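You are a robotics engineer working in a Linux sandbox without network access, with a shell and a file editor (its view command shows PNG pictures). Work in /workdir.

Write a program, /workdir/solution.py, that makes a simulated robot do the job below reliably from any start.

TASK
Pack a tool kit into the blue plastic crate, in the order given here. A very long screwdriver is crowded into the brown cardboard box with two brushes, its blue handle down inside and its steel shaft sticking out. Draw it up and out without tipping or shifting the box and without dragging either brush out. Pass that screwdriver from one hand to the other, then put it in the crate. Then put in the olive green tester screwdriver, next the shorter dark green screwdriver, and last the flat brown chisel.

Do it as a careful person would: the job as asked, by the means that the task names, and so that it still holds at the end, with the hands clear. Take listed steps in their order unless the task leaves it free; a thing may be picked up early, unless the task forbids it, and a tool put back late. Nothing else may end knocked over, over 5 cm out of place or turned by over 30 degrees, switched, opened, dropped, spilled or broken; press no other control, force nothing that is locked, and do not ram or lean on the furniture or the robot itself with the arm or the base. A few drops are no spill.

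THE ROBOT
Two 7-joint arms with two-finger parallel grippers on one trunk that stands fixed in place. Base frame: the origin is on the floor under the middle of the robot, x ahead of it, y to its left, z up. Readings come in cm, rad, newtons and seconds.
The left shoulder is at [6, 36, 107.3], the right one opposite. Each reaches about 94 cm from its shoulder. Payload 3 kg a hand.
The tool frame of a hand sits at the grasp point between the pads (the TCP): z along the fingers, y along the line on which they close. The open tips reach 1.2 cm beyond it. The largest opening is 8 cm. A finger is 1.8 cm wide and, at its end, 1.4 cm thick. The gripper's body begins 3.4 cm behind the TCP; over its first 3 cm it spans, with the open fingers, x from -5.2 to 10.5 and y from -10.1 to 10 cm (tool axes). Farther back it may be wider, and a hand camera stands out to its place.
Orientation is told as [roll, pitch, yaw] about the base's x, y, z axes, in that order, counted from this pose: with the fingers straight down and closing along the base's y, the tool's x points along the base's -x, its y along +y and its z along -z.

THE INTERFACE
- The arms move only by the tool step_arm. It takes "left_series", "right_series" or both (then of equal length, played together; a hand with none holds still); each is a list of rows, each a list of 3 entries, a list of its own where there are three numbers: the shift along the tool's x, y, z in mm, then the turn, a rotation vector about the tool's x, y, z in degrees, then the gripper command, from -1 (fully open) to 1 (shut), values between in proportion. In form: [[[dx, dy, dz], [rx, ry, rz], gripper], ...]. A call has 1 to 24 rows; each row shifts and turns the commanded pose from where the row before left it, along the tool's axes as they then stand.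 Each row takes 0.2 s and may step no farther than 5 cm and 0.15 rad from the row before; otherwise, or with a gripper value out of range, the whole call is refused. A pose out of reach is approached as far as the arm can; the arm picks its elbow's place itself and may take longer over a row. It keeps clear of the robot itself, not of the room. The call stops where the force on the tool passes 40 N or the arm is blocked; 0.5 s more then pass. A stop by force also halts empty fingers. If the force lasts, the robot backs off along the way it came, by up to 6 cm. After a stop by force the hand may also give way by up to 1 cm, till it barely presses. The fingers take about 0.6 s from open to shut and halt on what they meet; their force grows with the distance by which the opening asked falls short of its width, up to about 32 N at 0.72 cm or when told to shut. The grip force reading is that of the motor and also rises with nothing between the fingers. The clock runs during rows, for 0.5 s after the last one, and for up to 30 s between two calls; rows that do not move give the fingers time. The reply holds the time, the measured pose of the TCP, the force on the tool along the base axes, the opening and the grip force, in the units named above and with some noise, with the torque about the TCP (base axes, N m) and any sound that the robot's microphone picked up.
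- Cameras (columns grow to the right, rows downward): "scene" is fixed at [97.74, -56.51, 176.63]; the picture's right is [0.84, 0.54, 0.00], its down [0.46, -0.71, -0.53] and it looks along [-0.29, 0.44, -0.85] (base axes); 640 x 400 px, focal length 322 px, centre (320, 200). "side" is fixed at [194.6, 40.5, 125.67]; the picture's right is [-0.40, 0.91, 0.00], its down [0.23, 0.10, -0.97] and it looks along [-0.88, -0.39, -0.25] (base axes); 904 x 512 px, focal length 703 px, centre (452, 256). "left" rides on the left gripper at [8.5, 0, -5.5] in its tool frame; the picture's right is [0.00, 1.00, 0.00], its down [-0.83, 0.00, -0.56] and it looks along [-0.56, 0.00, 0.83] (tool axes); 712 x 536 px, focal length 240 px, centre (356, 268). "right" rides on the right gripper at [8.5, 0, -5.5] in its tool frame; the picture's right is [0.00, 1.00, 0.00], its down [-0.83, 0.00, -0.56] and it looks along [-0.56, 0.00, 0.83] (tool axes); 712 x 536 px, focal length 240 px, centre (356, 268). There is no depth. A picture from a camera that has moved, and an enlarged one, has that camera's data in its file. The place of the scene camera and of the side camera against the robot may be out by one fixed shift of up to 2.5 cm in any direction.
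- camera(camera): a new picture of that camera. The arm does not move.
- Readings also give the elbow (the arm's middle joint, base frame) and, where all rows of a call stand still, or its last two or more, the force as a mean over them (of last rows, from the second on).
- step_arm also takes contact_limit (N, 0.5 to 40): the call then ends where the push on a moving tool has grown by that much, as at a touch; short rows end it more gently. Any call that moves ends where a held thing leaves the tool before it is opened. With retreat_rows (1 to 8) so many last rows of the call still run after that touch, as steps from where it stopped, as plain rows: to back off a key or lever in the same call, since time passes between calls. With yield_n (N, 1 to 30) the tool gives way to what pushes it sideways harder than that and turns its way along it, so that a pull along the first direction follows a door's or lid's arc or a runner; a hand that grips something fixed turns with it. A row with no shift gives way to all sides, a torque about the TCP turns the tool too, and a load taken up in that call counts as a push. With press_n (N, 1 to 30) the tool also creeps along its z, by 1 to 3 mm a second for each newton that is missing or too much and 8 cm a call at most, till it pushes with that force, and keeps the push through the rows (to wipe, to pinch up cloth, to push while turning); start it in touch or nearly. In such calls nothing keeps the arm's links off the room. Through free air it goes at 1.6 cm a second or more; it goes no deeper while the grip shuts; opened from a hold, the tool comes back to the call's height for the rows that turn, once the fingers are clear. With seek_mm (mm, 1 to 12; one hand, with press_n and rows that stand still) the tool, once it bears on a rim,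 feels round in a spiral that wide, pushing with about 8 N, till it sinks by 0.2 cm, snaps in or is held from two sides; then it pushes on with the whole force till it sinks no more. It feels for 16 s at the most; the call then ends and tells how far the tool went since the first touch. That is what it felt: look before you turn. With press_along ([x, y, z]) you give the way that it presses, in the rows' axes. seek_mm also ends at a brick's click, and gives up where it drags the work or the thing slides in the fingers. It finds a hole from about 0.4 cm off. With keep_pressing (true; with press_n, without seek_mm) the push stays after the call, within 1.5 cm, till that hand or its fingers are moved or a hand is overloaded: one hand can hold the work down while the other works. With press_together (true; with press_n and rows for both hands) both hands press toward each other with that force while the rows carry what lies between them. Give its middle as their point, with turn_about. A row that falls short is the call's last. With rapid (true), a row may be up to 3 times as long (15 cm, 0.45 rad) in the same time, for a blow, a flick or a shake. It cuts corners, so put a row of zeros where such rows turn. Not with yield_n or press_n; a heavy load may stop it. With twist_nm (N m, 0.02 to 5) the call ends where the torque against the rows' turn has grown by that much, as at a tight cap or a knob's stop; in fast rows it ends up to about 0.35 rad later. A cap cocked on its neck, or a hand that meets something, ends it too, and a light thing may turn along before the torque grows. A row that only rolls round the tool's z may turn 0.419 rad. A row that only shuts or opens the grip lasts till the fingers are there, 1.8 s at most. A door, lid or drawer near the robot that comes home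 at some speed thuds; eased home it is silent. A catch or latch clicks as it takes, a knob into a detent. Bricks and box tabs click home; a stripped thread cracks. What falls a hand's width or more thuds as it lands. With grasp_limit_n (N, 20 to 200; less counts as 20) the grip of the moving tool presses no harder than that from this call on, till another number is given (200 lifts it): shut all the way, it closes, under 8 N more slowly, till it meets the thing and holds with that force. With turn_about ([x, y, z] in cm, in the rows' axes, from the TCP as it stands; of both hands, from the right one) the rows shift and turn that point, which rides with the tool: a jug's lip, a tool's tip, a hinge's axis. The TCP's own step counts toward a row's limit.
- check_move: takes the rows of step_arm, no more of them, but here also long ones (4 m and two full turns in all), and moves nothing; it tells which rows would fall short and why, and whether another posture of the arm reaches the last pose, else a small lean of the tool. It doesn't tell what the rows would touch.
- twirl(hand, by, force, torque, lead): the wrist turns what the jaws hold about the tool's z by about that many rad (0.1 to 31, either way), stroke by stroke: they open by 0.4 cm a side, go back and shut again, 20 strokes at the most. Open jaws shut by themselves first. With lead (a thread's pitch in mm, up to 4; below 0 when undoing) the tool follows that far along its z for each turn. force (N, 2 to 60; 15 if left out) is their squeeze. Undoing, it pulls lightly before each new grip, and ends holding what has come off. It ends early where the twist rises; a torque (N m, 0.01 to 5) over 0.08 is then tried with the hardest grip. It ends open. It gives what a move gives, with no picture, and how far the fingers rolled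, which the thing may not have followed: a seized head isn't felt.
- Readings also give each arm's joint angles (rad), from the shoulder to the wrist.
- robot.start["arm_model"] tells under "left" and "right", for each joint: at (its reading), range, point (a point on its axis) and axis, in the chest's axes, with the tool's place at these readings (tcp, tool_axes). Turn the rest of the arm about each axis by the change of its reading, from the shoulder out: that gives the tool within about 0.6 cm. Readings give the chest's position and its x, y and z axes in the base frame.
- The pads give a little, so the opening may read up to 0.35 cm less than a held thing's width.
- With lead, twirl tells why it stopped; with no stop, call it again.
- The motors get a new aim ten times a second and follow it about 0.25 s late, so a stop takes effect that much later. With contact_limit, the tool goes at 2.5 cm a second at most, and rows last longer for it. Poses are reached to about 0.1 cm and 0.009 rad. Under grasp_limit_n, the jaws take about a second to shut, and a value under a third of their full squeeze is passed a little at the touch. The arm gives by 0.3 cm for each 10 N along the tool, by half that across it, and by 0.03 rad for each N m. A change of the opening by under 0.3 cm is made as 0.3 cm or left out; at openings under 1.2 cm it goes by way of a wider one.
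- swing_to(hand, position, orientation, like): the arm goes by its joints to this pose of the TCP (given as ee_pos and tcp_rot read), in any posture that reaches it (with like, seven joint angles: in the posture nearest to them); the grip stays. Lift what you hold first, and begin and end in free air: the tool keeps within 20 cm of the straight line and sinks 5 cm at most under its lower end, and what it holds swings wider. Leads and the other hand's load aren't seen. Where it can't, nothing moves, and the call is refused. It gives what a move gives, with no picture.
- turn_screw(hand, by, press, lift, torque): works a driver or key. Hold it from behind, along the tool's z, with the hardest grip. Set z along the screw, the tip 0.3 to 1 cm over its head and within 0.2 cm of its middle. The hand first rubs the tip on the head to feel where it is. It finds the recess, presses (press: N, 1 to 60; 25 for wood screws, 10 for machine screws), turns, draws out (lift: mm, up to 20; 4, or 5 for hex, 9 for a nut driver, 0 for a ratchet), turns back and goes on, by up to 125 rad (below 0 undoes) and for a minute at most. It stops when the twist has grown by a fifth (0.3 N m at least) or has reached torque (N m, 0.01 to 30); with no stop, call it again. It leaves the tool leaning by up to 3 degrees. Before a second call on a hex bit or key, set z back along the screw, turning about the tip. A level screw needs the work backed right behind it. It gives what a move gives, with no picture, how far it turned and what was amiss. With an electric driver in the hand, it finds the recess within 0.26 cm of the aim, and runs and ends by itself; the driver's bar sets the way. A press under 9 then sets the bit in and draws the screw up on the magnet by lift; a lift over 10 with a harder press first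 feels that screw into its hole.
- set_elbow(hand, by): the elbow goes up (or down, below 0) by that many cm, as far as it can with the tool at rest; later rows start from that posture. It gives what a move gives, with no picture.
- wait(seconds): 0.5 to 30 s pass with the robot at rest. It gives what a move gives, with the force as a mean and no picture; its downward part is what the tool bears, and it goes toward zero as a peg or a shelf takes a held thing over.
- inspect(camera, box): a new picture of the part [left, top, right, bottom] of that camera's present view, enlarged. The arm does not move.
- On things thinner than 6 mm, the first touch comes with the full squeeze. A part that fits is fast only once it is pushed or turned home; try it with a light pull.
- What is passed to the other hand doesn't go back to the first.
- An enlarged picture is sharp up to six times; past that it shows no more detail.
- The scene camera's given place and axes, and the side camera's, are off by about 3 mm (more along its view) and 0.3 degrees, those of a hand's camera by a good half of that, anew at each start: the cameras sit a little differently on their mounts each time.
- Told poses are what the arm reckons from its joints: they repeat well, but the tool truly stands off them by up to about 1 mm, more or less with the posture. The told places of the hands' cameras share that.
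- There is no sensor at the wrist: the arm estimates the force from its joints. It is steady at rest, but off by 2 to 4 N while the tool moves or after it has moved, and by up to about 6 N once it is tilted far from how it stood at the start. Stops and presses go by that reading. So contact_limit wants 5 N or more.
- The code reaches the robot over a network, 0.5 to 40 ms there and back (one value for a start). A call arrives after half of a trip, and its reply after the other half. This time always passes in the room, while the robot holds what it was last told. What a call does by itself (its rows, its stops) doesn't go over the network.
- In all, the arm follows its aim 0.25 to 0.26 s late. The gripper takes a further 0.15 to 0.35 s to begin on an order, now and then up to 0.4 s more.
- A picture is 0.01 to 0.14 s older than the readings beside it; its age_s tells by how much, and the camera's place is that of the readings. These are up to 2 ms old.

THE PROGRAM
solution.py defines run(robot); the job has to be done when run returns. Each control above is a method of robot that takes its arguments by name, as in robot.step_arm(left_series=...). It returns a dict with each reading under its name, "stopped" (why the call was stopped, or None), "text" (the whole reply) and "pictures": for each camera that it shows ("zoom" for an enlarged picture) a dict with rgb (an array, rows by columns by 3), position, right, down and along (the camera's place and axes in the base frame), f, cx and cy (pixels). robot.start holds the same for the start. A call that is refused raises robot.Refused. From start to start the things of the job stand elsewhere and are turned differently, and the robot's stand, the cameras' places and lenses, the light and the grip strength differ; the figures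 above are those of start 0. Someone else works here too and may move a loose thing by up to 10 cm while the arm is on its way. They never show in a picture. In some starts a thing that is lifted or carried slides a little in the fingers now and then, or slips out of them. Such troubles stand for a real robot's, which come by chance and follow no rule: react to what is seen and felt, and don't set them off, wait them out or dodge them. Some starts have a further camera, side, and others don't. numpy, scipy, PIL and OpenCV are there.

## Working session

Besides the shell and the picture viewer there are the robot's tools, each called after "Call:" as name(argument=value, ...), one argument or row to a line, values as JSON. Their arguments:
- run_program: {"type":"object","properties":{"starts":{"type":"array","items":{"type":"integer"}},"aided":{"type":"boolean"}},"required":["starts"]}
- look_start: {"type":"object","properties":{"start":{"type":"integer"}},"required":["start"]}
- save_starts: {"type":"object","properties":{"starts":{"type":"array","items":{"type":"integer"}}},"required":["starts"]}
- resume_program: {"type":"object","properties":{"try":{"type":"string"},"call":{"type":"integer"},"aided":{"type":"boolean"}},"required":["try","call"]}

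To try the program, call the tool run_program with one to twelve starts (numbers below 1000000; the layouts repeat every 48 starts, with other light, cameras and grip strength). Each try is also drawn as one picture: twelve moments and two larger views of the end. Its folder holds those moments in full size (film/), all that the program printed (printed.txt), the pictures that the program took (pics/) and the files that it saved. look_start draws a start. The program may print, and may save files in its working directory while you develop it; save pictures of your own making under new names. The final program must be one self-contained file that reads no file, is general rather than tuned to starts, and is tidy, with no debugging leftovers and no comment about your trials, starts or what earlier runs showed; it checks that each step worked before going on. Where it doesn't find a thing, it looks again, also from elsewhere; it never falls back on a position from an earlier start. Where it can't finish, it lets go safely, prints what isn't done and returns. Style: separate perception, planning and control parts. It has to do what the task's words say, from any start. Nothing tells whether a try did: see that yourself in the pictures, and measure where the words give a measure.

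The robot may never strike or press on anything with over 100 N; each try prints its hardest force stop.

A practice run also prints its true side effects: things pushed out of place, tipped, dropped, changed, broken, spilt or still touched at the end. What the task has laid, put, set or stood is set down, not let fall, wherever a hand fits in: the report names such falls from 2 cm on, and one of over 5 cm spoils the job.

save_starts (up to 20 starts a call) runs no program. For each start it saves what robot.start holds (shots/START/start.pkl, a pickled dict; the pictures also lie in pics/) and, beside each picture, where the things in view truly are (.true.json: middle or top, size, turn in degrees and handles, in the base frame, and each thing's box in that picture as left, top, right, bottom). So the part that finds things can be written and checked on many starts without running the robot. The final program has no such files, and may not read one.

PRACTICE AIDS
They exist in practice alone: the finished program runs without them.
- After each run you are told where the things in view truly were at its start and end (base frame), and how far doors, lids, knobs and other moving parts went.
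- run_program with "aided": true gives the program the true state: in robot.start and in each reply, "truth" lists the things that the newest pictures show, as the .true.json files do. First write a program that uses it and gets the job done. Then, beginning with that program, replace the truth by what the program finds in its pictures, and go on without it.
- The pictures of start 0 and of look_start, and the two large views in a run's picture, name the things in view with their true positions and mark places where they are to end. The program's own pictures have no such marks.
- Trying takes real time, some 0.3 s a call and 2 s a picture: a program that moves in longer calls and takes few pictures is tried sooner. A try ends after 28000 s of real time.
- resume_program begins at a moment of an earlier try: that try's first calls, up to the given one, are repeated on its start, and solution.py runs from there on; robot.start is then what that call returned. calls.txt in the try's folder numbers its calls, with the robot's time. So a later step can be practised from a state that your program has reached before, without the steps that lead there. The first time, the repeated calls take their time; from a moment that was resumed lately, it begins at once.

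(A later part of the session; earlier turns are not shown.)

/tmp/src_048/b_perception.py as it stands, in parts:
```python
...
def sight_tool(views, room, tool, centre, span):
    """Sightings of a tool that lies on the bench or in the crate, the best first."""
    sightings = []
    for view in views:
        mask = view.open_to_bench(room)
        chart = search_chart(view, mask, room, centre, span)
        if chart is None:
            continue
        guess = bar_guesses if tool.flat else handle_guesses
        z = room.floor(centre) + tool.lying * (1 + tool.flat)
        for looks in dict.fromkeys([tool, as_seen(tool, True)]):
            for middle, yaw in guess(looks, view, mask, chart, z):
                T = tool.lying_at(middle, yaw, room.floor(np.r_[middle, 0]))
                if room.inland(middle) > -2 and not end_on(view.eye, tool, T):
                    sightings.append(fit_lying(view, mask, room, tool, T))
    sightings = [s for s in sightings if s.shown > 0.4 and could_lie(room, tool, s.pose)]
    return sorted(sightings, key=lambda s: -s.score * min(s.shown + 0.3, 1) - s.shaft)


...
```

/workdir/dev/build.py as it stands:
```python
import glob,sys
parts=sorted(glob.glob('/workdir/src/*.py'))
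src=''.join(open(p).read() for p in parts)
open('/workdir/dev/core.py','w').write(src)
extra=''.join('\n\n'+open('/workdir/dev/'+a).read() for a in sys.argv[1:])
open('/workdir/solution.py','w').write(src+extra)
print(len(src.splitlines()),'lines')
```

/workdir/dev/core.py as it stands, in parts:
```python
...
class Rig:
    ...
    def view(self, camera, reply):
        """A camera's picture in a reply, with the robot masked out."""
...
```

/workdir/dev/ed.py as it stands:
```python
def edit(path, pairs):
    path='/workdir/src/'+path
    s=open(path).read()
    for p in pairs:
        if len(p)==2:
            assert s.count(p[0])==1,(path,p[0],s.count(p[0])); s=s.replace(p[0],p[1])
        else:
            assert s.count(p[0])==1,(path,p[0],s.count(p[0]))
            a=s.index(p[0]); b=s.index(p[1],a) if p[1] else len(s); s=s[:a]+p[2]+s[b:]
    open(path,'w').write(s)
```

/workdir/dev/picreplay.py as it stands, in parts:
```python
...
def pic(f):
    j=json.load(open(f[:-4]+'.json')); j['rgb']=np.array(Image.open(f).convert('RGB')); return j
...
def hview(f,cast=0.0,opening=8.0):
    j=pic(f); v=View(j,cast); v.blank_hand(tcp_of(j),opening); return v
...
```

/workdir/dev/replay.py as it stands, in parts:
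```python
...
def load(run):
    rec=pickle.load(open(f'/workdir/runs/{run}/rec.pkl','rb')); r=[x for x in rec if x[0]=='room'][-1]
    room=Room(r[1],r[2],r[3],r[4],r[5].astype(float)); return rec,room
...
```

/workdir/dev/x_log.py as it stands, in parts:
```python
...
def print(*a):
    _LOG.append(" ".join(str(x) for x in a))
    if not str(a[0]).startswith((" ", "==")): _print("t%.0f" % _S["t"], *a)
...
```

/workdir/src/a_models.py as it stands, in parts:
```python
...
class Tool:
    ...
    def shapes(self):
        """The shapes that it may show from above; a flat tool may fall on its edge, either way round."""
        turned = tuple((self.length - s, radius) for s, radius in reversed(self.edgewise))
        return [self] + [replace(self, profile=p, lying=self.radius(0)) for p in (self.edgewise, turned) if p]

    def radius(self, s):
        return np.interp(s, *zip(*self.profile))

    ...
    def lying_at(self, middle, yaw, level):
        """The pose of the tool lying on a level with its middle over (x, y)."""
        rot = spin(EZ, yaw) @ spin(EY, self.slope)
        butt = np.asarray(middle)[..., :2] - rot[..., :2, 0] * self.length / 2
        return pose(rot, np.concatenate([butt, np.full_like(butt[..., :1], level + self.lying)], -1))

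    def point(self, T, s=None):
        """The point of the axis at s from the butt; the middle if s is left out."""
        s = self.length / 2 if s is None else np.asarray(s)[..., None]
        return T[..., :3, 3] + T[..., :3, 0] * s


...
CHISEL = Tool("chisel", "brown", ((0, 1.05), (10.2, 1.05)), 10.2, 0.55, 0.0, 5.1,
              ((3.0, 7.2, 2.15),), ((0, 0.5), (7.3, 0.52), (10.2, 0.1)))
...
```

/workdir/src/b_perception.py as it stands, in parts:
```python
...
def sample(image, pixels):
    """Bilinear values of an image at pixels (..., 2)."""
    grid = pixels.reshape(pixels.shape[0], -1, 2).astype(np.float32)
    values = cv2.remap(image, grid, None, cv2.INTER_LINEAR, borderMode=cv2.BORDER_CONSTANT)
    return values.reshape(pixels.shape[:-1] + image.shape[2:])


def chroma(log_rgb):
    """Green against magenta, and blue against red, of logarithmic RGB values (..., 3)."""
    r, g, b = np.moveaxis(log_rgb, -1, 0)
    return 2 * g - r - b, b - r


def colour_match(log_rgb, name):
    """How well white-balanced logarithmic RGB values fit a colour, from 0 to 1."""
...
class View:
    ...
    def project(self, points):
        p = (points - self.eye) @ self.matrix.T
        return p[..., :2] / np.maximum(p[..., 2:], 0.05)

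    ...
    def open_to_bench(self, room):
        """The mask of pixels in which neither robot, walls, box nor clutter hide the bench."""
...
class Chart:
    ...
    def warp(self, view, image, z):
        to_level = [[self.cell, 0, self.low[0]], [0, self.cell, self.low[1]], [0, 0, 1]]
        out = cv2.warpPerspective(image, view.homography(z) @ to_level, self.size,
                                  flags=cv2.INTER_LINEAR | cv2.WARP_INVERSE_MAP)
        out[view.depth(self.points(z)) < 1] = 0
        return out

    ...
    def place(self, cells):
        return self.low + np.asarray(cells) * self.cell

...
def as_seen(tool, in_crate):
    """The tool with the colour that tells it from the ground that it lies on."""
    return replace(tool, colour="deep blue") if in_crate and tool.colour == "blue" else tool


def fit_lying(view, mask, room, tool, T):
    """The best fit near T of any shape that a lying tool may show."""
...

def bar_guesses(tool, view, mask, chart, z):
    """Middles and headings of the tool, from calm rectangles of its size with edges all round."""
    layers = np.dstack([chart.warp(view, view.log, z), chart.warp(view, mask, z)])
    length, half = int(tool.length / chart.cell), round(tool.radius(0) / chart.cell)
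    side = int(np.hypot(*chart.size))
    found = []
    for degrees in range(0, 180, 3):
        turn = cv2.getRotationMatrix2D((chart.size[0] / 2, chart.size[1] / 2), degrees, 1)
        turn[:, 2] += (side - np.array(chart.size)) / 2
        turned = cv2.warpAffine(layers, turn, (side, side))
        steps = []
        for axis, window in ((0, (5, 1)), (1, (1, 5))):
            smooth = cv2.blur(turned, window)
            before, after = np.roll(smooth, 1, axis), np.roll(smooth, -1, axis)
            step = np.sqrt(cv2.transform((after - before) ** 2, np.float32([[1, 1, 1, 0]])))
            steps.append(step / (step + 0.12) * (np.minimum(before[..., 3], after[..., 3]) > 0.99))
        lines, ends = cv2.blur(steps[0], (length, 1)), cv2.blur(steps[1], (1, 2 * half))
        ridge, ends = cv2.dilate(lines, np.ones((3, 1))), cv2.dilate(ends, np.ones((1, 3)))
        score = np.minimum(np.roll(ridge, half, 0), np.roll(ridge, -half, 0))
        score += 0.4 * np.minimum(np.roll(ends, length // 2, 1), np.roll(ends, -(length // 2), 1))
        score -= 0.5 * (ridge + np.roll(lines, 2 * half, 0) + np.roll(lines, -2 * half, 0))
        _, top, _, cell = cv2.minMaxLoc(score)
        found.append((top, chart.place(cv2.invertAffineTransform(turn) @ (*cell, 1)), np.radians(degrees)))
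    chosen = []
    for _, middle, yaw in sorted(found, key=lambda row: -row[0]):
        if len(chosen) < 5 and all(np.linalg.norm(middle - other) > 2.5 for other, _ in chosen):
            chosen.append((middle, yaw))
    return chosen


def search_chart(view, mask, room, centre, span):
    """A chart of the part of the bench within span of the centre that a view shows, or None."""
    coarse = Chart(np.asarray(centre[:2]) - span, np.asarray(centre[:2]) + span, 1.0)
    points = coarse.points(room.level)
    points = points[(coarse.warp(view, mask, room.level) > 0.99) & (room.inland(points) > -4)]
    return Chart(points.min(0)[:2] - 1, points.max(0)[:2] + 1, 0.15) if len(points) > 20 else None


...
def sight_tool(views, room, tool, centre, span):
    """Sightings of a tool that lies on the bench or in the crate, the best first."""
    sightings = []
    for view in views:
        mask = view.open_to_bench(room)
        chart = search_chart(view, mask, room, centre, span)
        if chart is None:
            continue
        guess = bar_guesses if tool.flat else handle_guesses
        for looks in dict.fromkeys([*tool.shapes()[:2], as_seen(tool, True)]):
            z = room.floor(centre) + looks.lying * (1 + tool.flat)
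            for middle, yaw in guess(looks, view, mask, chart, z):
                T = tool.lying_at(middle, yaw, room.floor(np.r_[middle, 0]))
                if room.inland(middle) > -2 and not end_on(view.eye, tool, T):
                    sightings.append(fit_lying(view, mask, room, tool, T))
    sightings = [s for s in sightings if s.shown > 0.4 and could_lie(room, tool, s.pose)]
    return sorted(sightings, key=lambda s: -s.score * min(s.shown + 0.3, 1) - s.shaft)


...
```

View /workdir/dev/m1.png

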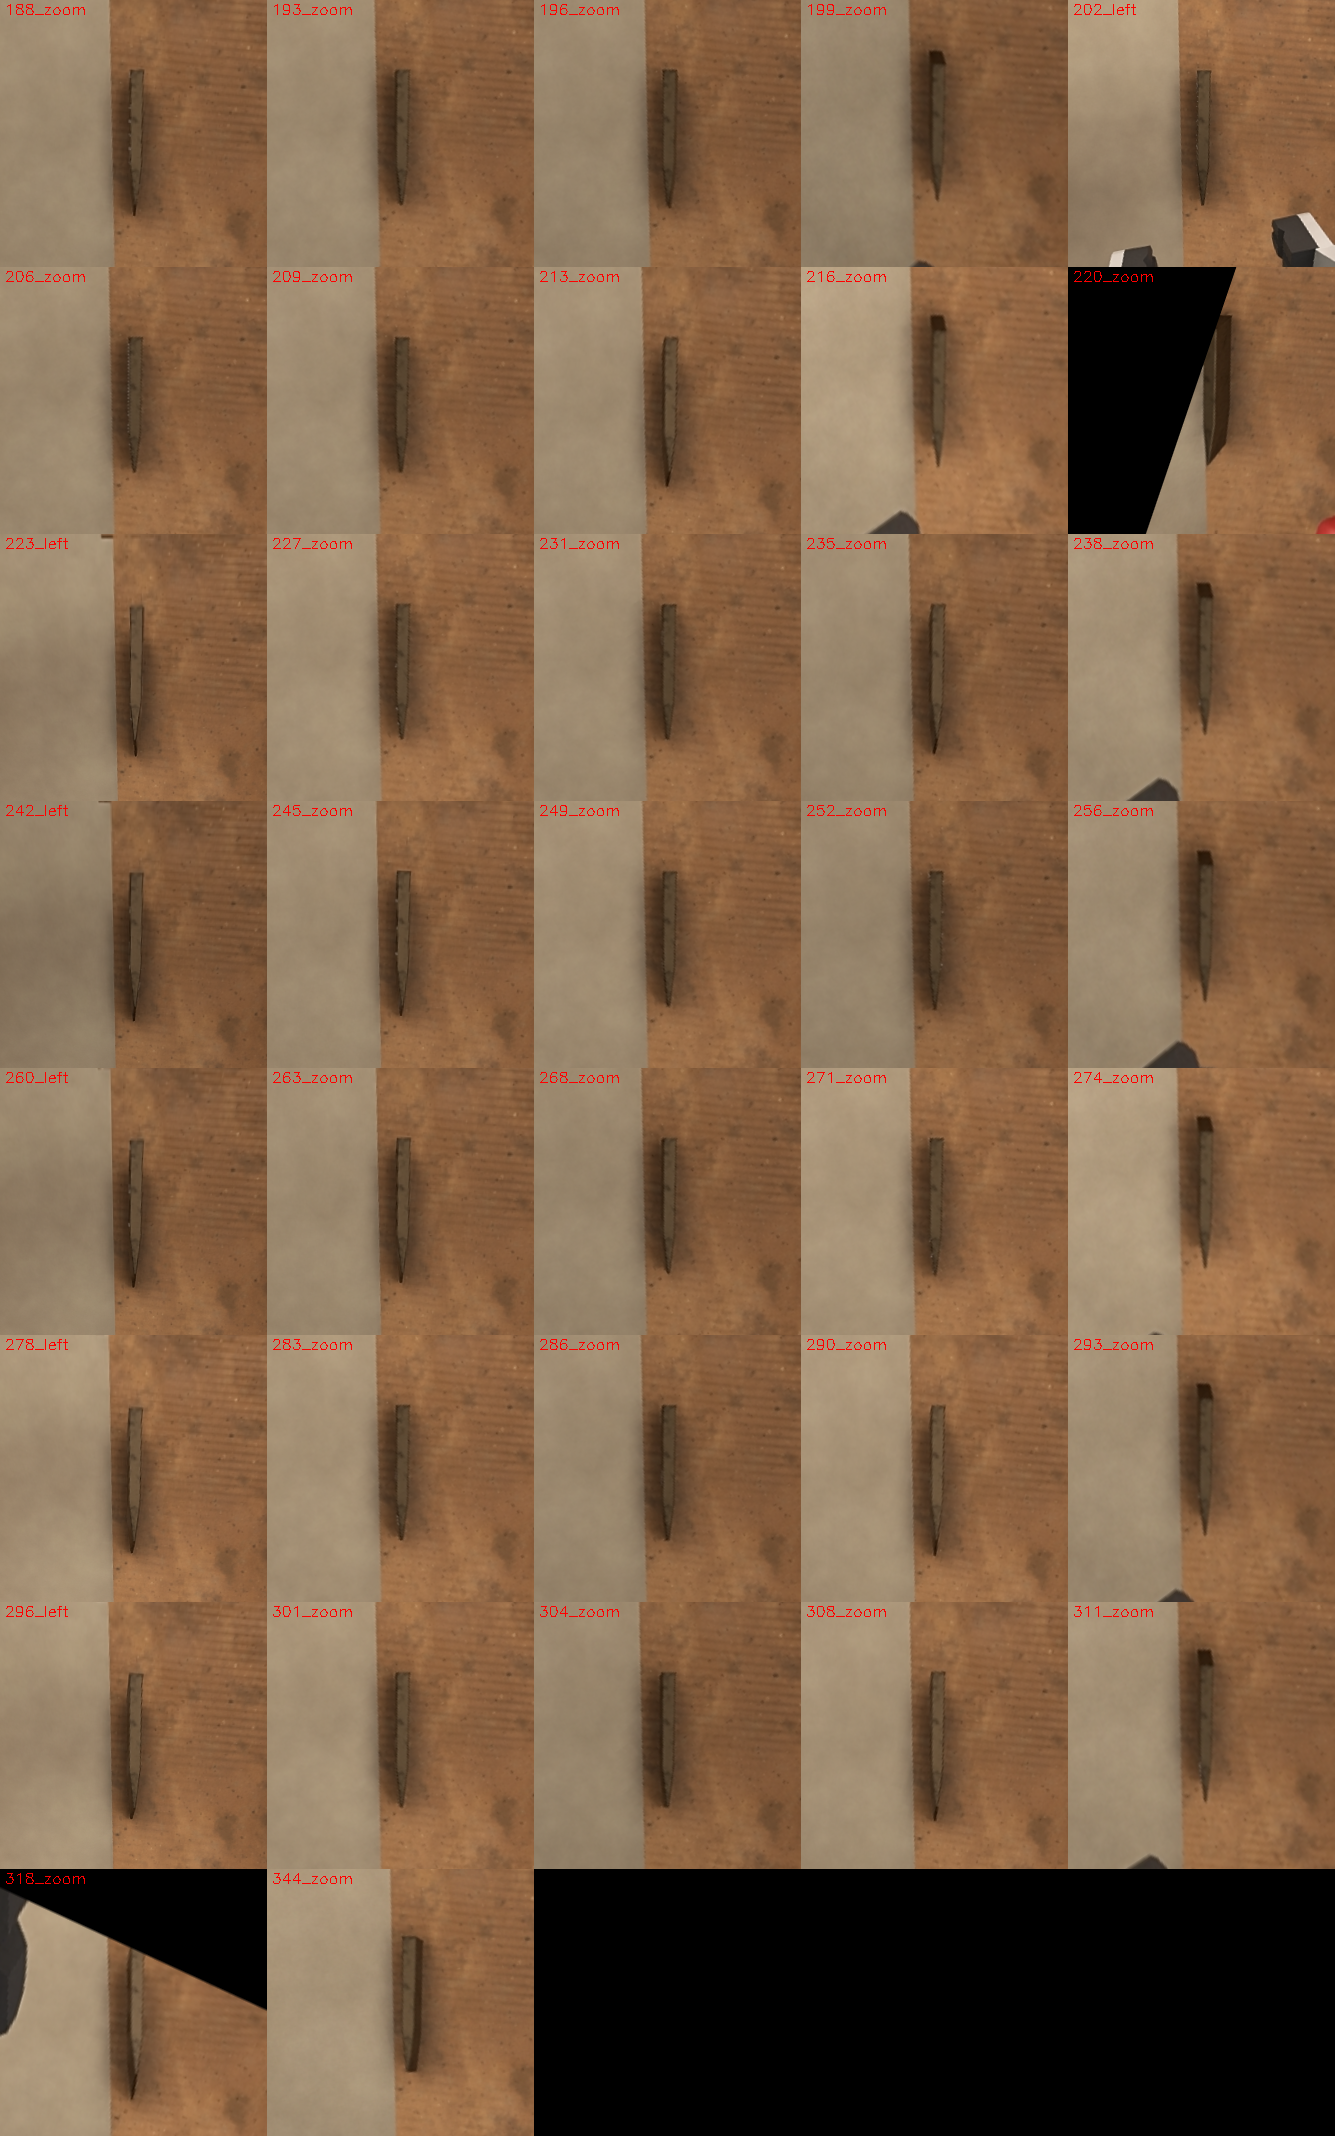

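```bash
cd /workdir; cat > /tmp/e.py <<'E'
import sys; sys.path.insert(0,'/workdir/dev')
from ed import edit
edit('b_perception.py', [
('def bar_guesses(', 'def search_chart(', '''def framed_bars(layers, length, half):
    """For each cell, how much it looks like the middle of a calm bar along the rows with edges all round."""
    steps = []
    for axis, window in ((0, (5, 1)), (1, (1, 5))):
        smooth = cv2.blur(layers, window)
        before, after = np.roll(smooth, 1, axis), np.roll(smooth, -1, axis)
        step = np.sqrt(cv2.transform((after - before) ** 2, np.float32([[1, 1, 1, 0]])))
        steps.append(step / (step + 0.12) * (np.minimum(before[..., 3], after[..., 3]) > 0.99))
    lines, ends = cv2.blur(steps[0], (length, 1)), cv2.blur(steps[1], (1, 2 * half))
    ridge, ends = cv2.dilate(lines, np.ones((3, 1))), cv2.dilate(ends, np.ones((1, 3)))
    score = np.minimum(np.roll(ridge, half, 0), np.roll(ridge, -half, 0))
    score += 0.4 * np.minimum(np.roll(ends, length // 2, 1), np.roll(ends, -(length // 2), 1))
    return score - 0.5 * (ridge + np.roll(lines, 2 * half, 0) + np.roll(lines, -2 * half, 0))


def plain_bars(layers, length, half):
    """For each cell, how far both halves of a thin bar along the rows differ from what lies beside and beyond them."""
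    means, contrasts = cv2.blur(layers, (length // 4, half)), []
    for way in (-1, 1):
        inner = np.roll(means, way * (length // 4), 1)
        for outer in (np.roll(inner, 2 * half, 0), np.roll(inner, -2 * half, 0), np.roll(inner, way * length // 2, 1)):
            step = cv2.transform((inner - outer) ** 2, np.float32([[1, 1, 1, 0]]))
            contrasts.append(step * (np.minimum(inner[..., 3], outer[..., 3]) > 0.99))
    return np.min(contrasts, 0)


def bar_guesses(tool, view, mask, chart, z):
    """Middles and headings of a flat tool, from bars of its size."""
    layers = np.dstack([chart.warp(view, view.log, z), chart.warp(view, mask, z)])
    length, half = int(tool.length / chart.cell), round(tool.radius(0) / chart.cell)
    side = int(np.hypot(*chart.size))
    found = {framed_bars: [], plain_bars: []}
    for degrees in range(0, 180, 3):
        turn = cv2.getRotationMatrix2D((chart.size[0] / 2, chart.size[1] / 2), degrees, 1)
        turn[:, 2] += (side - np.array(chart.size)) / 2
        turned = cv2.warpAffine(layers, turn, (side, side))
        for measure, peaks in found.items():
            _, top, _, cell = cv2.minMaxLoc(measure(turned, length, half))
            peaks.append((top, chart.place(cv2.invertAffineTransform(turn) @ (*cell, 1)), np.radians(degrees)))
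    for peaks in found.values():
        chosen = []
        for _, middle, yaw in sorted(peaks, key=lambda peak: -peak[0]):
            if len(chosen) < 4 and all(np.linalg.norm(middle - other) > 2.5 for other in chosen):
                chosen.append(middle)
                yield middle, yaw


'''),
('dict.fromkeys([*tool.shapes()[:2], as_seen(tool, True)])','dict.fromkeys([tool, as_seen(tool, True)])'),
])
E
python3 /tmp/e.py; sed -i 's/len(chosen) < 4 and all/len(chosen) < 5 and all/' src/b_perception.py; python3 dev/build.py x_log.py
cat > dev/t_edge.py <<'E'
from picreplay import *
import pickle,time
casts,room=pickle.load(open('/workdir/dev/r1051.pkl','rb'))
d='/workdir/runs/048_start1051/pics/'
T=CHISEL.lying_at(np.array([56.2,-28.7]),np.radians(91),room.level)
for f in sorted(glob.glob(d+'*.png'))[::int(sys.argv[1])]:
    n=os.path.basename(f)[:-4]
    if int(n[:3])<186 or 'scene' in n: continue
    j=pic(f); v=hview(f,casts['left'],8.0 if 'zoom' in n else 4.8)
    px=v.project(CHISEL.point(T))
    vis=(px>0).all() and (px<v.size).all()
    t0=time.time();ss=sight_tool([v],room,CHISEL,CHISEL.point(T),28)
    there=fit_lying(v,v.open_to_bench(room),room,CHISEL,T)
    print(n,'vis' if vis else '   ','there %.2f e%.2f'%(there.score,there.edges),CHISEL.point(there.pose)[:2],[('%.2f v%.2f'%(s.score,s.shown),CHISEL.point(s.pose)[:2].round(1).tolist()) for s in ss[:3]],'%.1fs'%(time.time()-t0),flush=True)
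E
dev/py dev/t_edge.py 2; cat /tmp/s0_old.txt
```

```text
2462 lines
188_zoom vis there 0.41 e0.44 [ 56.24 -28.73] [('0.21 v1.00', [55.5, -28.3]), ('0.16 v0.93', [74.8, -14.5]), ('0.13 v1.00', [54.9, -27.9])] 3.2s
196_zoom vis there 0.44 e0.49 [ 55.38 -29.03] [('0.22 v1.00', [55.8, -28.8]), ('0.09 v1.00', [59.8, -11.3]), ('0.08 v1.00', [72.6, -15.8])] 3.6s
202_left vis there 0.48 e0.53 [ 56.12 -28.69] [('0.48 v1.00', [56.1, -28.7]), ('0.29 v1.00', [55.5, -29.0]), ('0.02 v1.00', [49.0, -25.3])] 2.8s
209_zoom vis there 0.43 e0.47 [ 56.12 -28.69] [('0.43 v1.00', [56.1, -28.7]), ('0.12 v1.00', [59.7, -11.5]), ('0.10 v0.93', [74.9, -14.3])] 3.7s
216_zoom vis there 0.42 e0.42 [ 56.34 -29.23] [('0.18 v1.00', [54.1, -46.3]), ('0.18 v1.00', [54.9, -30.4]), ('0.12 v1.00', [55.0, -29.2])] 3.6s
223_left vis there 0.46 e0.47 [ 56.26 -28.61] [('0.24 v1.00', [56.1, -31.6]), ('0.22 v1.00', [55.2, -27.9]), ('0.21 v1.00', [55.2, -27.6])] 2.6s
231_zoom vis there 0.42 e0.46 [ 56.14 -28.7 ] [('0.42 v1.00', [56.1, -28.7]), ('0.28 v1.00', [55.3, -28.8]), ('0.21 v1.00', [59.8, -4.9])] 3.7s
238_zoom vis there 0.41 e0.43 [ 56.32 -29.24] [('0.32 v1.00', [55.6, -29.9]), ('0.23 v1.00', [55.3, -29.8]), ('0.18 v1.00', [54.9, -30.4])] 3.4s
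245_zoom vis there 0.46 e0.48 [ 56.22 -28.71] [('0.46 v1.00', [56.2, -28.7]), ('0.23 v1.00', [54.9, -23.6]), ('0.14 v1.00', [55.4, -31.5])] 3.5s
252_zoom vis there 0.37 e0.42 [ 56.15 -28.6 ] [('0.29 v1.00', [55.3, -28.5]), ('0.18 v1.00', [54.7, -31.2]), ('0.14 v1.00', [70.4, -12.4])] 3.6s
260_left vis there 0.48 e0.52 [ 56.2 -28.6] [('0.36 v1.00', [56.2, -28.5]), ('0.24 v1.00', [55.0, -23.3]), ('0.22 v1.00', [54.8, -34.1])] 2.8s
268_zoom vis there 0.43 e0.48 [ 56.19 -28.75] [('0.44 v1.00', [56.2, -28.8]), ('0.27 v1.00', [55.4, -28.7]), ('0.15 v1.00', [69.7, -13.0])] 3.7s
274_zoom vis there 0.41 e0.43 [ 56.32 -29.25] [('0.31 v1.00', [55.6, -29.9]), ('0.15 v1.00', [55.4, -31.0]), ('0.15 v1.00', [55.0, -29.8])] 4.6s
283_zoom vis there 0.42 e0.47 [ 56.17 -28.68] [('0.42 v1.00', [56.2, -28.7]), ('0.16 v1.00', [70.1, -13.1]), ('0.10 v1.00', [56.5, -30.0])] 3.6s
290_zoom vis there 0.42 e0.44 [ 56.26 -28.67] [('0.27 v1.00', [56.3, -30.0]), ('0.21 v1.00', [55.5, -29.6]), ('0.16 v1.00', [55.1, -27.5])] 4.0s
296_left vis there 0.50 e0.54 [ 56.13 -28.65] [('0.50 v1.00', [56.1, -28.6]), ('0.19 v1.00', [54.8, -28.4]), ('0.17 v1.00', [54.7, -34.0])] 2.4s
304_zoom vis there 0.44 e0.48 [ 56.08 -28.72] [('0.44 v1.00', [56.1, -28.7]), ('0.26 v1.00', [55.4, -28.8]), ('0.16 v1.00', [59.5, -3.2])] 4.3s
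311_zoom vis there 0.41 e0.42 [ 56.36 -29.27] [('0.14 v1.00', [55.8, -33.4]), ('0.11 v1.00', [55.1, -29.2]), ('0.00 v1.00', [43.1, -38.8])] 5.4s
318_zoom vis there 0.41 e0.47 [ 56.21 -28.76] [('0.28 v1.00', [55.3, -26.9]), ('0.28 v0.96', [55.2, -27.8]), ('0.21 v1.00', [54.8, -22.3])] 3.7s
325_zoom     there 0.00 e0.00 [ 56.2 -28.7] [('0.18 v1.00', [67.6, -7.9]), ('0.16 v1.00', [67.0, -9.1]), ('0.13 v1.00', [62.0, -7.4])] 1.1s
331_zoom     there 0.00 e0.00 [ 56.2 -28.7] [] 0.1s
338_zoom     there 0.00 e0.00 [ 56.2 -28.7] [] 0.1s
344_zoom vis there 0.44 e0.56 [ 56.2  -29.02] [('0.44 v1.00', [56.2, -29.0]), ('0.42 v1.00', [56.2, -29.0]), ('0.42 v1.00', [56.2, -29.0])] 3.3s
037_start210 8 chisel FALSE [(array([87.4 , 30.41]), 0.36), (array([95.76, 21.17]), 0.0)] ([85.3, 29.4, 76.7], -150.0, 1)
[(('chise', 'later', 'FALSE'), 1), (('chise', 'later', 'hit'), 31), (('chise', 'later', 'miss'), 20), (('chise', 'survey', 'hit'), 46), (('long ', 'later', 'hit'), 37), (('long ', 'later', 'miss'), 4), (('long ', 'survey', 'hit'), 46), (('short', 'later', 'hit'), 14), (('short', 'survey', 'hit'), 46), (('teste', 'later', 'hit'), 25), (('teste', 'survey', 'hit'), 46)]
```

```bash
cd /workdir; cat > dev/t_edge2.py <<'E'
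from picreplay import *
import pickle,time
casts,room=pickle.load(open('/workdir/dev/r1051.pkl','rb'))
d='/workdir/runs/048_start1051/pics/'
T=CHISEL.lying_at(np.array([56.2,-28.7]),np.radians(91),room.level)
for f in sorted(glob.glob(d+'*.png'))[::3]:
    n=os.path.basename(f)[:-4]
    if int(n[:3])<186 or 'scene' in n: continue
    v=hview(f,casts['left'],8.0 if 'zoom' in n else 4.8)
    mask=v.open_to_bench(room); ch=search_chart(v,mask,room,CHISEL.point(T),28)
    if ch is None: continue
    g=list(bar_guesses(CHISEL,v,mask,ch,room.level+1.1))
    print(n,v.eye,[(k,m.round(1).tolist(),round(np.degrees(y))) for k,(m,y) in enumerate(g) if np.linalg.norm(m-[56.2,-28.7])<4])
E
dev/py dev/t_edge2.py
```

```text
193_zoom [ 53.36 -27.99 114.11] [(5, [55.6, -28.1], 84)]
202_left [ 55.48 -27.97  94.98] [(5, [55.6, -27.4], 90), (7, [55.0, -30.2], 105)]
213_zoom [ 52.03  -2.45 114.98] [(0, [55.0, -30.7], 90), (1, [55.2, -26.8], 87), (5, [55.6, -26.7], 87), (6, [55.5, -29.6], 93)]
223_left [ 56.44 -15.18  89.83] [(1, [55.4, -29.2], 93), (5, [55.5, -26.8], 63), (7, [55.1, -31.3], 108)]
235_zoom [ 52.01  -2.52 113.85] [(0, [55.0, -30.7], 90), (1, [55.2, -26.7], 87), (5, [55.7, -28.9], 87), (6, [55.3, -26.4], 66)]
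245_zoom [ 54.2  -11.59 110.21] [(1, [55.0, -30.9], 90), (2, [55.1, -24.9], 84), (5, [55.7, -29.0], 84), (6, [55.7, -26.0], 126)]
256_zoom [ 51.02 -58.4  121.23] [(0, [55.2, -28.4], 90), (5, [55.6, -31.6], 90), (6, [55.2, -28.2], 63)]
268_zoom [ 53.08 -30.3  110.98] [(0, [55.0, -28.8], 90), (5, [55.7, -27.7], 87), (8, [55.4, -31.4], 54)]
278_left [ 54.6  -16.84  90.98] [(0, [55.0, -30.7], 93), (5, [55.8, -28.6], 81), (6, [55.2, -26.1], 66)]
290_zoom [ 53.56  -2.49 113.76] [(0, [55.0, -30.7], 90), (2, [55.1, -26.7], 87), (5, [55.3, -27.2], 66), (6, [55.6, -29.8], 96)]
301_zoom [ 54.49 -28.76 110.24] [(6, [55.7, -27.4], 87), (8, [55.6, -31.6], 153)]
311_zoom [ 51.42 -61.08 121.79] [(5, [55.5, -32.1], 117), (6, [55.2, -29.1], 60)]
321_zoom [ 91.51 -42.83 120.06] []
```

```bash
cd /workdir; cat > /tmp/e.py <<'E'
import sys; sys.path.insert(0,'/workdir/dev')
from ed import edit
edit('b_perception.py', [
('def plain_bars(', 'def bar_guesses(', '''def plain_bars(layers, length, half):
    """For each cell, how far both halves of a thin brown bar along the rows differ from what lies round them."""
    means, score = cv2.blur(layers, (length // 4, half - 2)), 1.0
    for way in (-1, 1):
        inner = np.roll(means, way * (length // 4), 1)
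        score = score * colour_match(inner[..., :3], "brown")
        for outer in (np.roll(inner, half, 0), np.roll(inner, -half, 0), np.roll(inner, way * length // 2, 1)):
            step = cv2.transform((inner - outer) ** 2, np.float32([[1, 1, 1, 0]]))
            score = score * step / (step + 0.1) * (np.minimum(inner[..., 3], outer[..., 3]) > 0.99)
    return score


'''),
])
E
python3 /tmp/e.py; python3 dev/build.py x_log.py; dev/py dev/t_edge2.py; dev/py dev/t_edge.py 2
```

```text
2463 lines
193_zoom [ 53.36 -27.99 114.11] [(5, [55.6, -27.7], 87), (6, [54.9, -30.7], 111)]
202_left [ 55.48 -27.97  94.98] [(5, [55.2, -27.3], 72), (6, [54.9, -29.9], 105)]
213_zoom [ 52.03  -2.45 114.98] [(0, [55.0, -30.7], 90), (1, [55.2, -26.8], 87), (5, [55.6, -27.1], 87), (6, [55.0, -29.7], 105)]
223_left [ 56.44 -15.18  89.83] [(1, [55.4, -29.2], 93), (5, [55.6, -26.8], 84), (6, [55.3, -31.5], 114)]
235_zoom [ 52.01  -2.52 113.85] [(0, [55.0, -30.7], 90), (1, [55.2, -26.7], 87), (5, [55.7, -26.9], 84), (6, [55.5, -29.5], 90), (7, [55.3, -32.0], 123)]
245_zoom [ 54.2  -11.59 110.21] [(1, [55.0, -30.9], 90), (2, [55.1, -24.9], 84), (5, [55.6, -27.4], 87), (6, [55.1, -30.6], 108)]
256_zoom [ 51.02 -58.4  121.23] [(0, [55.2, -28.4], 90), (5, [55.2, -31.2], 108), (6, [55.3, -27.4], 69)]
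268_zoom [ 53.08 -30.3  110.98] [(0, [55.0, -28.8], 90), (5, [55.6, -27.6], 87), (6, [55.4, -30.1], 93), (9, [56.7, -32.5], 156)]
278_left [ 54.6  -16.84  90.98] [(0, [55.0, -30.7], 93), (5, [55.6, -27.0], 87), (6, [54.9, -30.0], 108)]
290_zoom [ 53.56  -2.49 113.76] [(0, [55.0, -30.7], 90), (2, [55.1, -26.7], 87), (5, [55.6, -26.9], 84), (6, [55.0, -29.4], 78), (7, [55.2, -32.1], 120)]
301_zoom [ 54.49 -28.76 110.24] [(5, [55.6, -27.7], 87), (6, [54.9, -30.2], 108)]
311_zoom [ 51.42 -61.08 121.79] [(5, [55.3, -31.3], 108), (6, [55.3, -27.9], 72)]
321_zoom [ 91.51 -42.83 120.06] []
188_zoom vis there 0.41 e0.44 [ 56.24 -28.73] [('0.23 v1.00', [55.2, -27.9]), ('0.18 v1.00', [55.5, -29.4]), ('0.16 v1.00', [75.2, -14.8])] 2.7s
196_zoom vis there 0.44 e0.49 [ 55.38 -29.03] [('0.30 v1.00', [55.5, -27.6]), ('0.28 v1.00', [55.4, -31.3]), ('0.14 v1.00', [77.3, -11.4])] 2.8s
202_left vis there 0.48 e0.53 [ 56.12 -28.69] [('0.20 v1.00', [55.5, -29.5]), ('0.19 v1.00', [55.5, -27.5]), ('0.10 v1.00', [59.6, -24.3])] 2.3s
209_zoom vis there 0.43 e0.47 [ 56.12 -28.69] [('0.43 v1.00', [56.1, -28.7]), ('0.18 v1.00', [76.8, -13.7]), ('0.12 v0.88', [74.9, -13.3])] 2.7s
216_zoom vis there 0.42 e0.42 [ 56.34 -29.23] [('0.22 v1.00', [55.6, -28.6]), ('0.18 v1.00', [54.1, -46.3]), ('0.18 v1.00', [55.4, -31.0])] 2.7s
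223_left vis there 0.46 e0.47 [ 56.26 -28.61] [('0.22 v1.00', [55.2, -27.9]), ('0.22 v1.00', [55.2, -27.9]), ('0.19 v1.00', [56.2, -32.0])] 2.1s
231_zoom vis there 0.42 e0.46 [ 56.14 -28.7 ] [('0.29 v1.00', [55.3, -28.8]), ('0.25 v1.00', [55.2, -28.7]), ('0.15 v0.98', [76.6, -13.9])] 2.8s
238_zoom vis there 0.41 e0.43 [ 56.32 -29.24] [('0.32 v1.00', [55.6, -29.9]), ('0.23 v1.00', [55.6, -28.6]), ('0.15 v1.00', [55.4, -30.9])] 2.8s
245_zoom vis there 0.46 e0.48 [ 56.22 -28.71] [('0.44 v1.00', [56.2, -28.0]), ('0.23 v1.00', [54.9, -23.6]), ('0.14 v1.00', [55.4, -31.5])] 2.7s
252_zoom vis there 0.37 e0.42 [ 56.15 -28.6 ] [('0.29 v1.00', [55.3, -28.7]), ('0.12 v0.88', [78.2, -10.4]), ('0.10 v1.00', [74.8, -15.8])] 2.8s
260_left vis there 0.48 e0.52 [ 56.2 -28.6] [('0.37 v1.00', [56.2, -28.5]), ('0.24 v1.00', [55.0, -23.3]), ('0.22 v1.00', [54.8, -34.1])] 2.1s
268_zoom vis there 0.43 e0.48 [ 56.19 -28.75] [('0.44 v1.00', [56.2, -28.7]), ('0.27 v1.00', [55.4, -28.7]), ('0.26 v1.00', [55.4, -28.8])] 2.9s
274_zoom vis there 0.41 e0.43 [ 56.32 -29.25] [('0.41 v1.00', [56.3, -29.2]), ('0.31 v1.00', [55.6, -29.9]), ('0.24 v1.00', [55.1, -30.3])] 2.9s
283_zoom vis there 0.42 e0.47 [ 56.17 -28.68] [('0.32 v1.00', [55.4, -28.9]), ('0.32 v1.00', [55.4, -28.9]), ('0.15 v0.98', [73.0, -17.3])] 2.8s
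290_zoom vis there 0.42 e0.44 [ 56.26 -28.67] [('0.26 v1.00', [56.2, -32.6]), ('0.21 v1.00', [55.5, -29.6]), ('0.20 v1.00', [55.5, -28.1])] 2.7s
296_left vis there 0.50 e0.54 [ 56.13 -28.65] [('0.29 v1.00', [55.1, -27.8]), ('0.19 v1.00', [54.8, -28.4]), ('0.17 v1.00', [54.7, -34.0])] 2.1s
304_zoom vis there 0.44 e0.48 [ 56.08 -28.72] [('0.44 v1.00', [56.1, -28.7]), ('0.26 v1.00', [55.4, -28.8]), ('0.15 v0.93', [74.0, -16.2])] 2.8s
311_zoom vis there 0.41 e0.42 [ 56.36 -29.27] [('0.26 v1.00', [55.4, -29.1]), ('0.11 v1.00', [55.9, -35.2]), ('0.10 v1.00', [55.5, -31.9])] 3.0s
318_zoom vis there 0.41 e0.47 [ 56.21 -28.76] [('0.28 v1.00', [55.3, -26.9]), ('0.28 v0.96', [55.2, -27.8]), ('0.21 v1.00', [54.8, -22.3])] 2.0s
325_zoom     there 0.00 e0.00 [ 56.2 -28.7] [('0.18 v1.00', [67.6, -7.9]), ('0.17 v1.00', [67.6, -7.5]), ('0.13 v1.00', [62.0, -7.4])] 1.0s
331_zoom     there 0.00 e0.00 [ 56.2 -28.7] [] 0.1s
338_zoom     there 0.00 e0.00 [ 56.2 -28.7] [] 0.1s
344_zoom vis there 0.44 e0.56 [ 56.2  -29.02] [('0.44 v1.00', [56.2, -29.0]), ('0.43 v1.00', [56.2, -29.0]), ('0.42 v1.00', [56.2, -29.0])] 3.0s
```

```bash
cd /workdir; cat > /tmp/c.py <<'E'
from picreplay import *
import pickle,time
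casts,room=pickle.load(open('/workdir/dev/r1051.pkl','rb'))
d='/workdir/runs/048_start1051/pics/'
for n in ('193_zoom','202_left','256_zoom'):
    v=hview(d+n+'.png',casts['left'],8.0)
    print(n)
    for x in np.arange(54.0,58.5,0.25):
        P=np.c_[np.full(20,x),np.linspace(-32.5,-27,20),np.full(20,room.level+2.1)]
        c=sample(v.log,v.project(P)).mean(0)
        print('  %.2f'%x,c,np.array(chroma(c)),'%.2f'%colour_match(c,'brown'))
E
dev/py /tmp/c.py
```

```text
193_zoom
  54.00 [4.77 4.75 4.74] [-0.01 -0.04] 0.43
  54.25 [4.62 4.52 4.44] [-0.02 -0.19] 0.62
  54.50 [4.49 4.31 4.15] [-0.02 -0.35] 0.63
  54.75 [4.4  4.21 4.04] [-0.02 -0.36] 0.72
  55.00 [4.31 4.12 3.95] [-0.02 -0.36] 0.66
  55.25 [4.25 4.06 3.89] [-0.02 -0.36] 0.62
  55.50 [4.17 3.99 3.8 ] [ 0.01 -0.37] 1.00
  55.75 [4.35 4.25 4.12] [ 0.03 -0.23] 1.00
  56.00 [4.47 4.39 4.27] [ 0.04 -0.2 ] 1.00
  56.25 [4.49 4.41 4.29] [ 0.03 -0.2 ] 1.00
  56.50 [4.44 4.32 4.17] [ 0.02 -0.27] 1.00
  56.75 [4.51 4.35 4.21] [-0.02 -0.3 ] 0.61
  57.00 [4.56 4.39 4.24] [-0.03 -0.33] 0.51
  57.25 [4.62 4.44 4.29] [-0.03 -0.34] 0.45
  57.50 [4.68 4.49 4.33] [-0.03 -0.35] 0.51
  57.75 [4.73 4.54 4.37] [-0.03 -0.36] 0.56
  58.00 [4.76 4.57 4.39] [-0.03 -0.37] 0.57
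  58.25 [4.8  4.6  4.42] [-0.02 -0.38] 0.66
202_left
  54.00 [4.83 4.81 4.79] [-0.   -0.03] 0.48
  54.25 [4.77 4.74 4.73] [-0.01 -0.04] 0.51
  54.50 [4.59 4.43 4.3 ] [-0.02 -0.29] 0.68
  54.75 [4.52 4.33 4.16] [-0.02 -0.36] 0.67
  55.00 [4.43 4.24 4.06] [-0.02 -0.36] 0.69
  55.25 [4.33 4.14 3.97] [-0.02 -0.36] 0.69
  55.50 [4.25 4.07 3.9 ] [-0.02 -0.34] 0.73
  55.75 [4.35 4.26 4.14] [ 0.03 -0.21] 1.00
  56.00 [4.45 4.37 4.24] [ 0.04 -0.21] 1.00
  56.25 [4.47 4.39 4.26] [ 0.04 -0.21] 1.00
  56.50 [4.42 4.3  4.16] [ 0.03 -0.26] 1.00
  56.75 [4.5  4.34 4.2 ] [-0.03 -0.3 ] 0.51
  57.00 [4.57 4.39 4.25] [-0.03 -0.33] 0.50
  57.25 [4.67 4.48 4.33] [-0.03 -0.34] 0.46
  57.50 [4.74 4.54 4.38] [-0.03 -0.36] 0.48
  57.75 [4.78 4.58 4.41] [-0.02 -0.37] 0.62
  58.00 [4.81 4.61 4.44] [-0.02 -0.37] 0.65
  58.25 [4.85 4.65 4.46] [-0.02 -0.38] 0.74
256_zoom
  54.00 [4.8  4.78 4.78] [-0.01 -0.02] 0.35
  54.25 [4.7  4.65 4.62] [-0.02 -0.08] 0.70
  54.50 [4.53 4.38 4.25] [-0.02 -0.28] 0.68
  54.75 [4.46 4.28 4.12] [-0.02 -0.34] 0.72
  55.00 [4.37 4.19 4.03] [-0.02 -0.34] 0.70
  55.25 [4.31 4.13 3.97] [-0.02 -0.34] 0.66
  55.50 [4.25 4.08 3.92] [-0.01 -0.34] 0.76
  55.75 [4.19 4.03 3.85] [ 0.03 -0.33] 1.00
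  56.00 [4.37 4.29 4.18] [ 0.03 -0.19] 1.00
  56.25 [4.43 4.35 4.24] [ 0.04 -0.19] 1.00
  56.50 [4.43 4.35 4.23] [ 0.03 -0.21] 1.00
  56.75 [4.46 4.32 4.17] [ 0.   -0.28] 1.00
  57.00 [4.56 4.39 4.25] [-0.03 -0.3 ] 0.48
  57.25 [4.6  4.42 4.28] [-0.03 -0.32] 0.51
  57.50 [4.64 4.46 4.31] [-0.03 -0.33] 0.57
  57.75 [4.69 4.51 4.35] [-0.03 -0.34] 0.56
  58.00 [4.73 4.54 4.38] [-0.02 -0.35] 0.59
  58.25 [4.77 4.57 4.4 ] [-0.02 -0.36] 0.68
```

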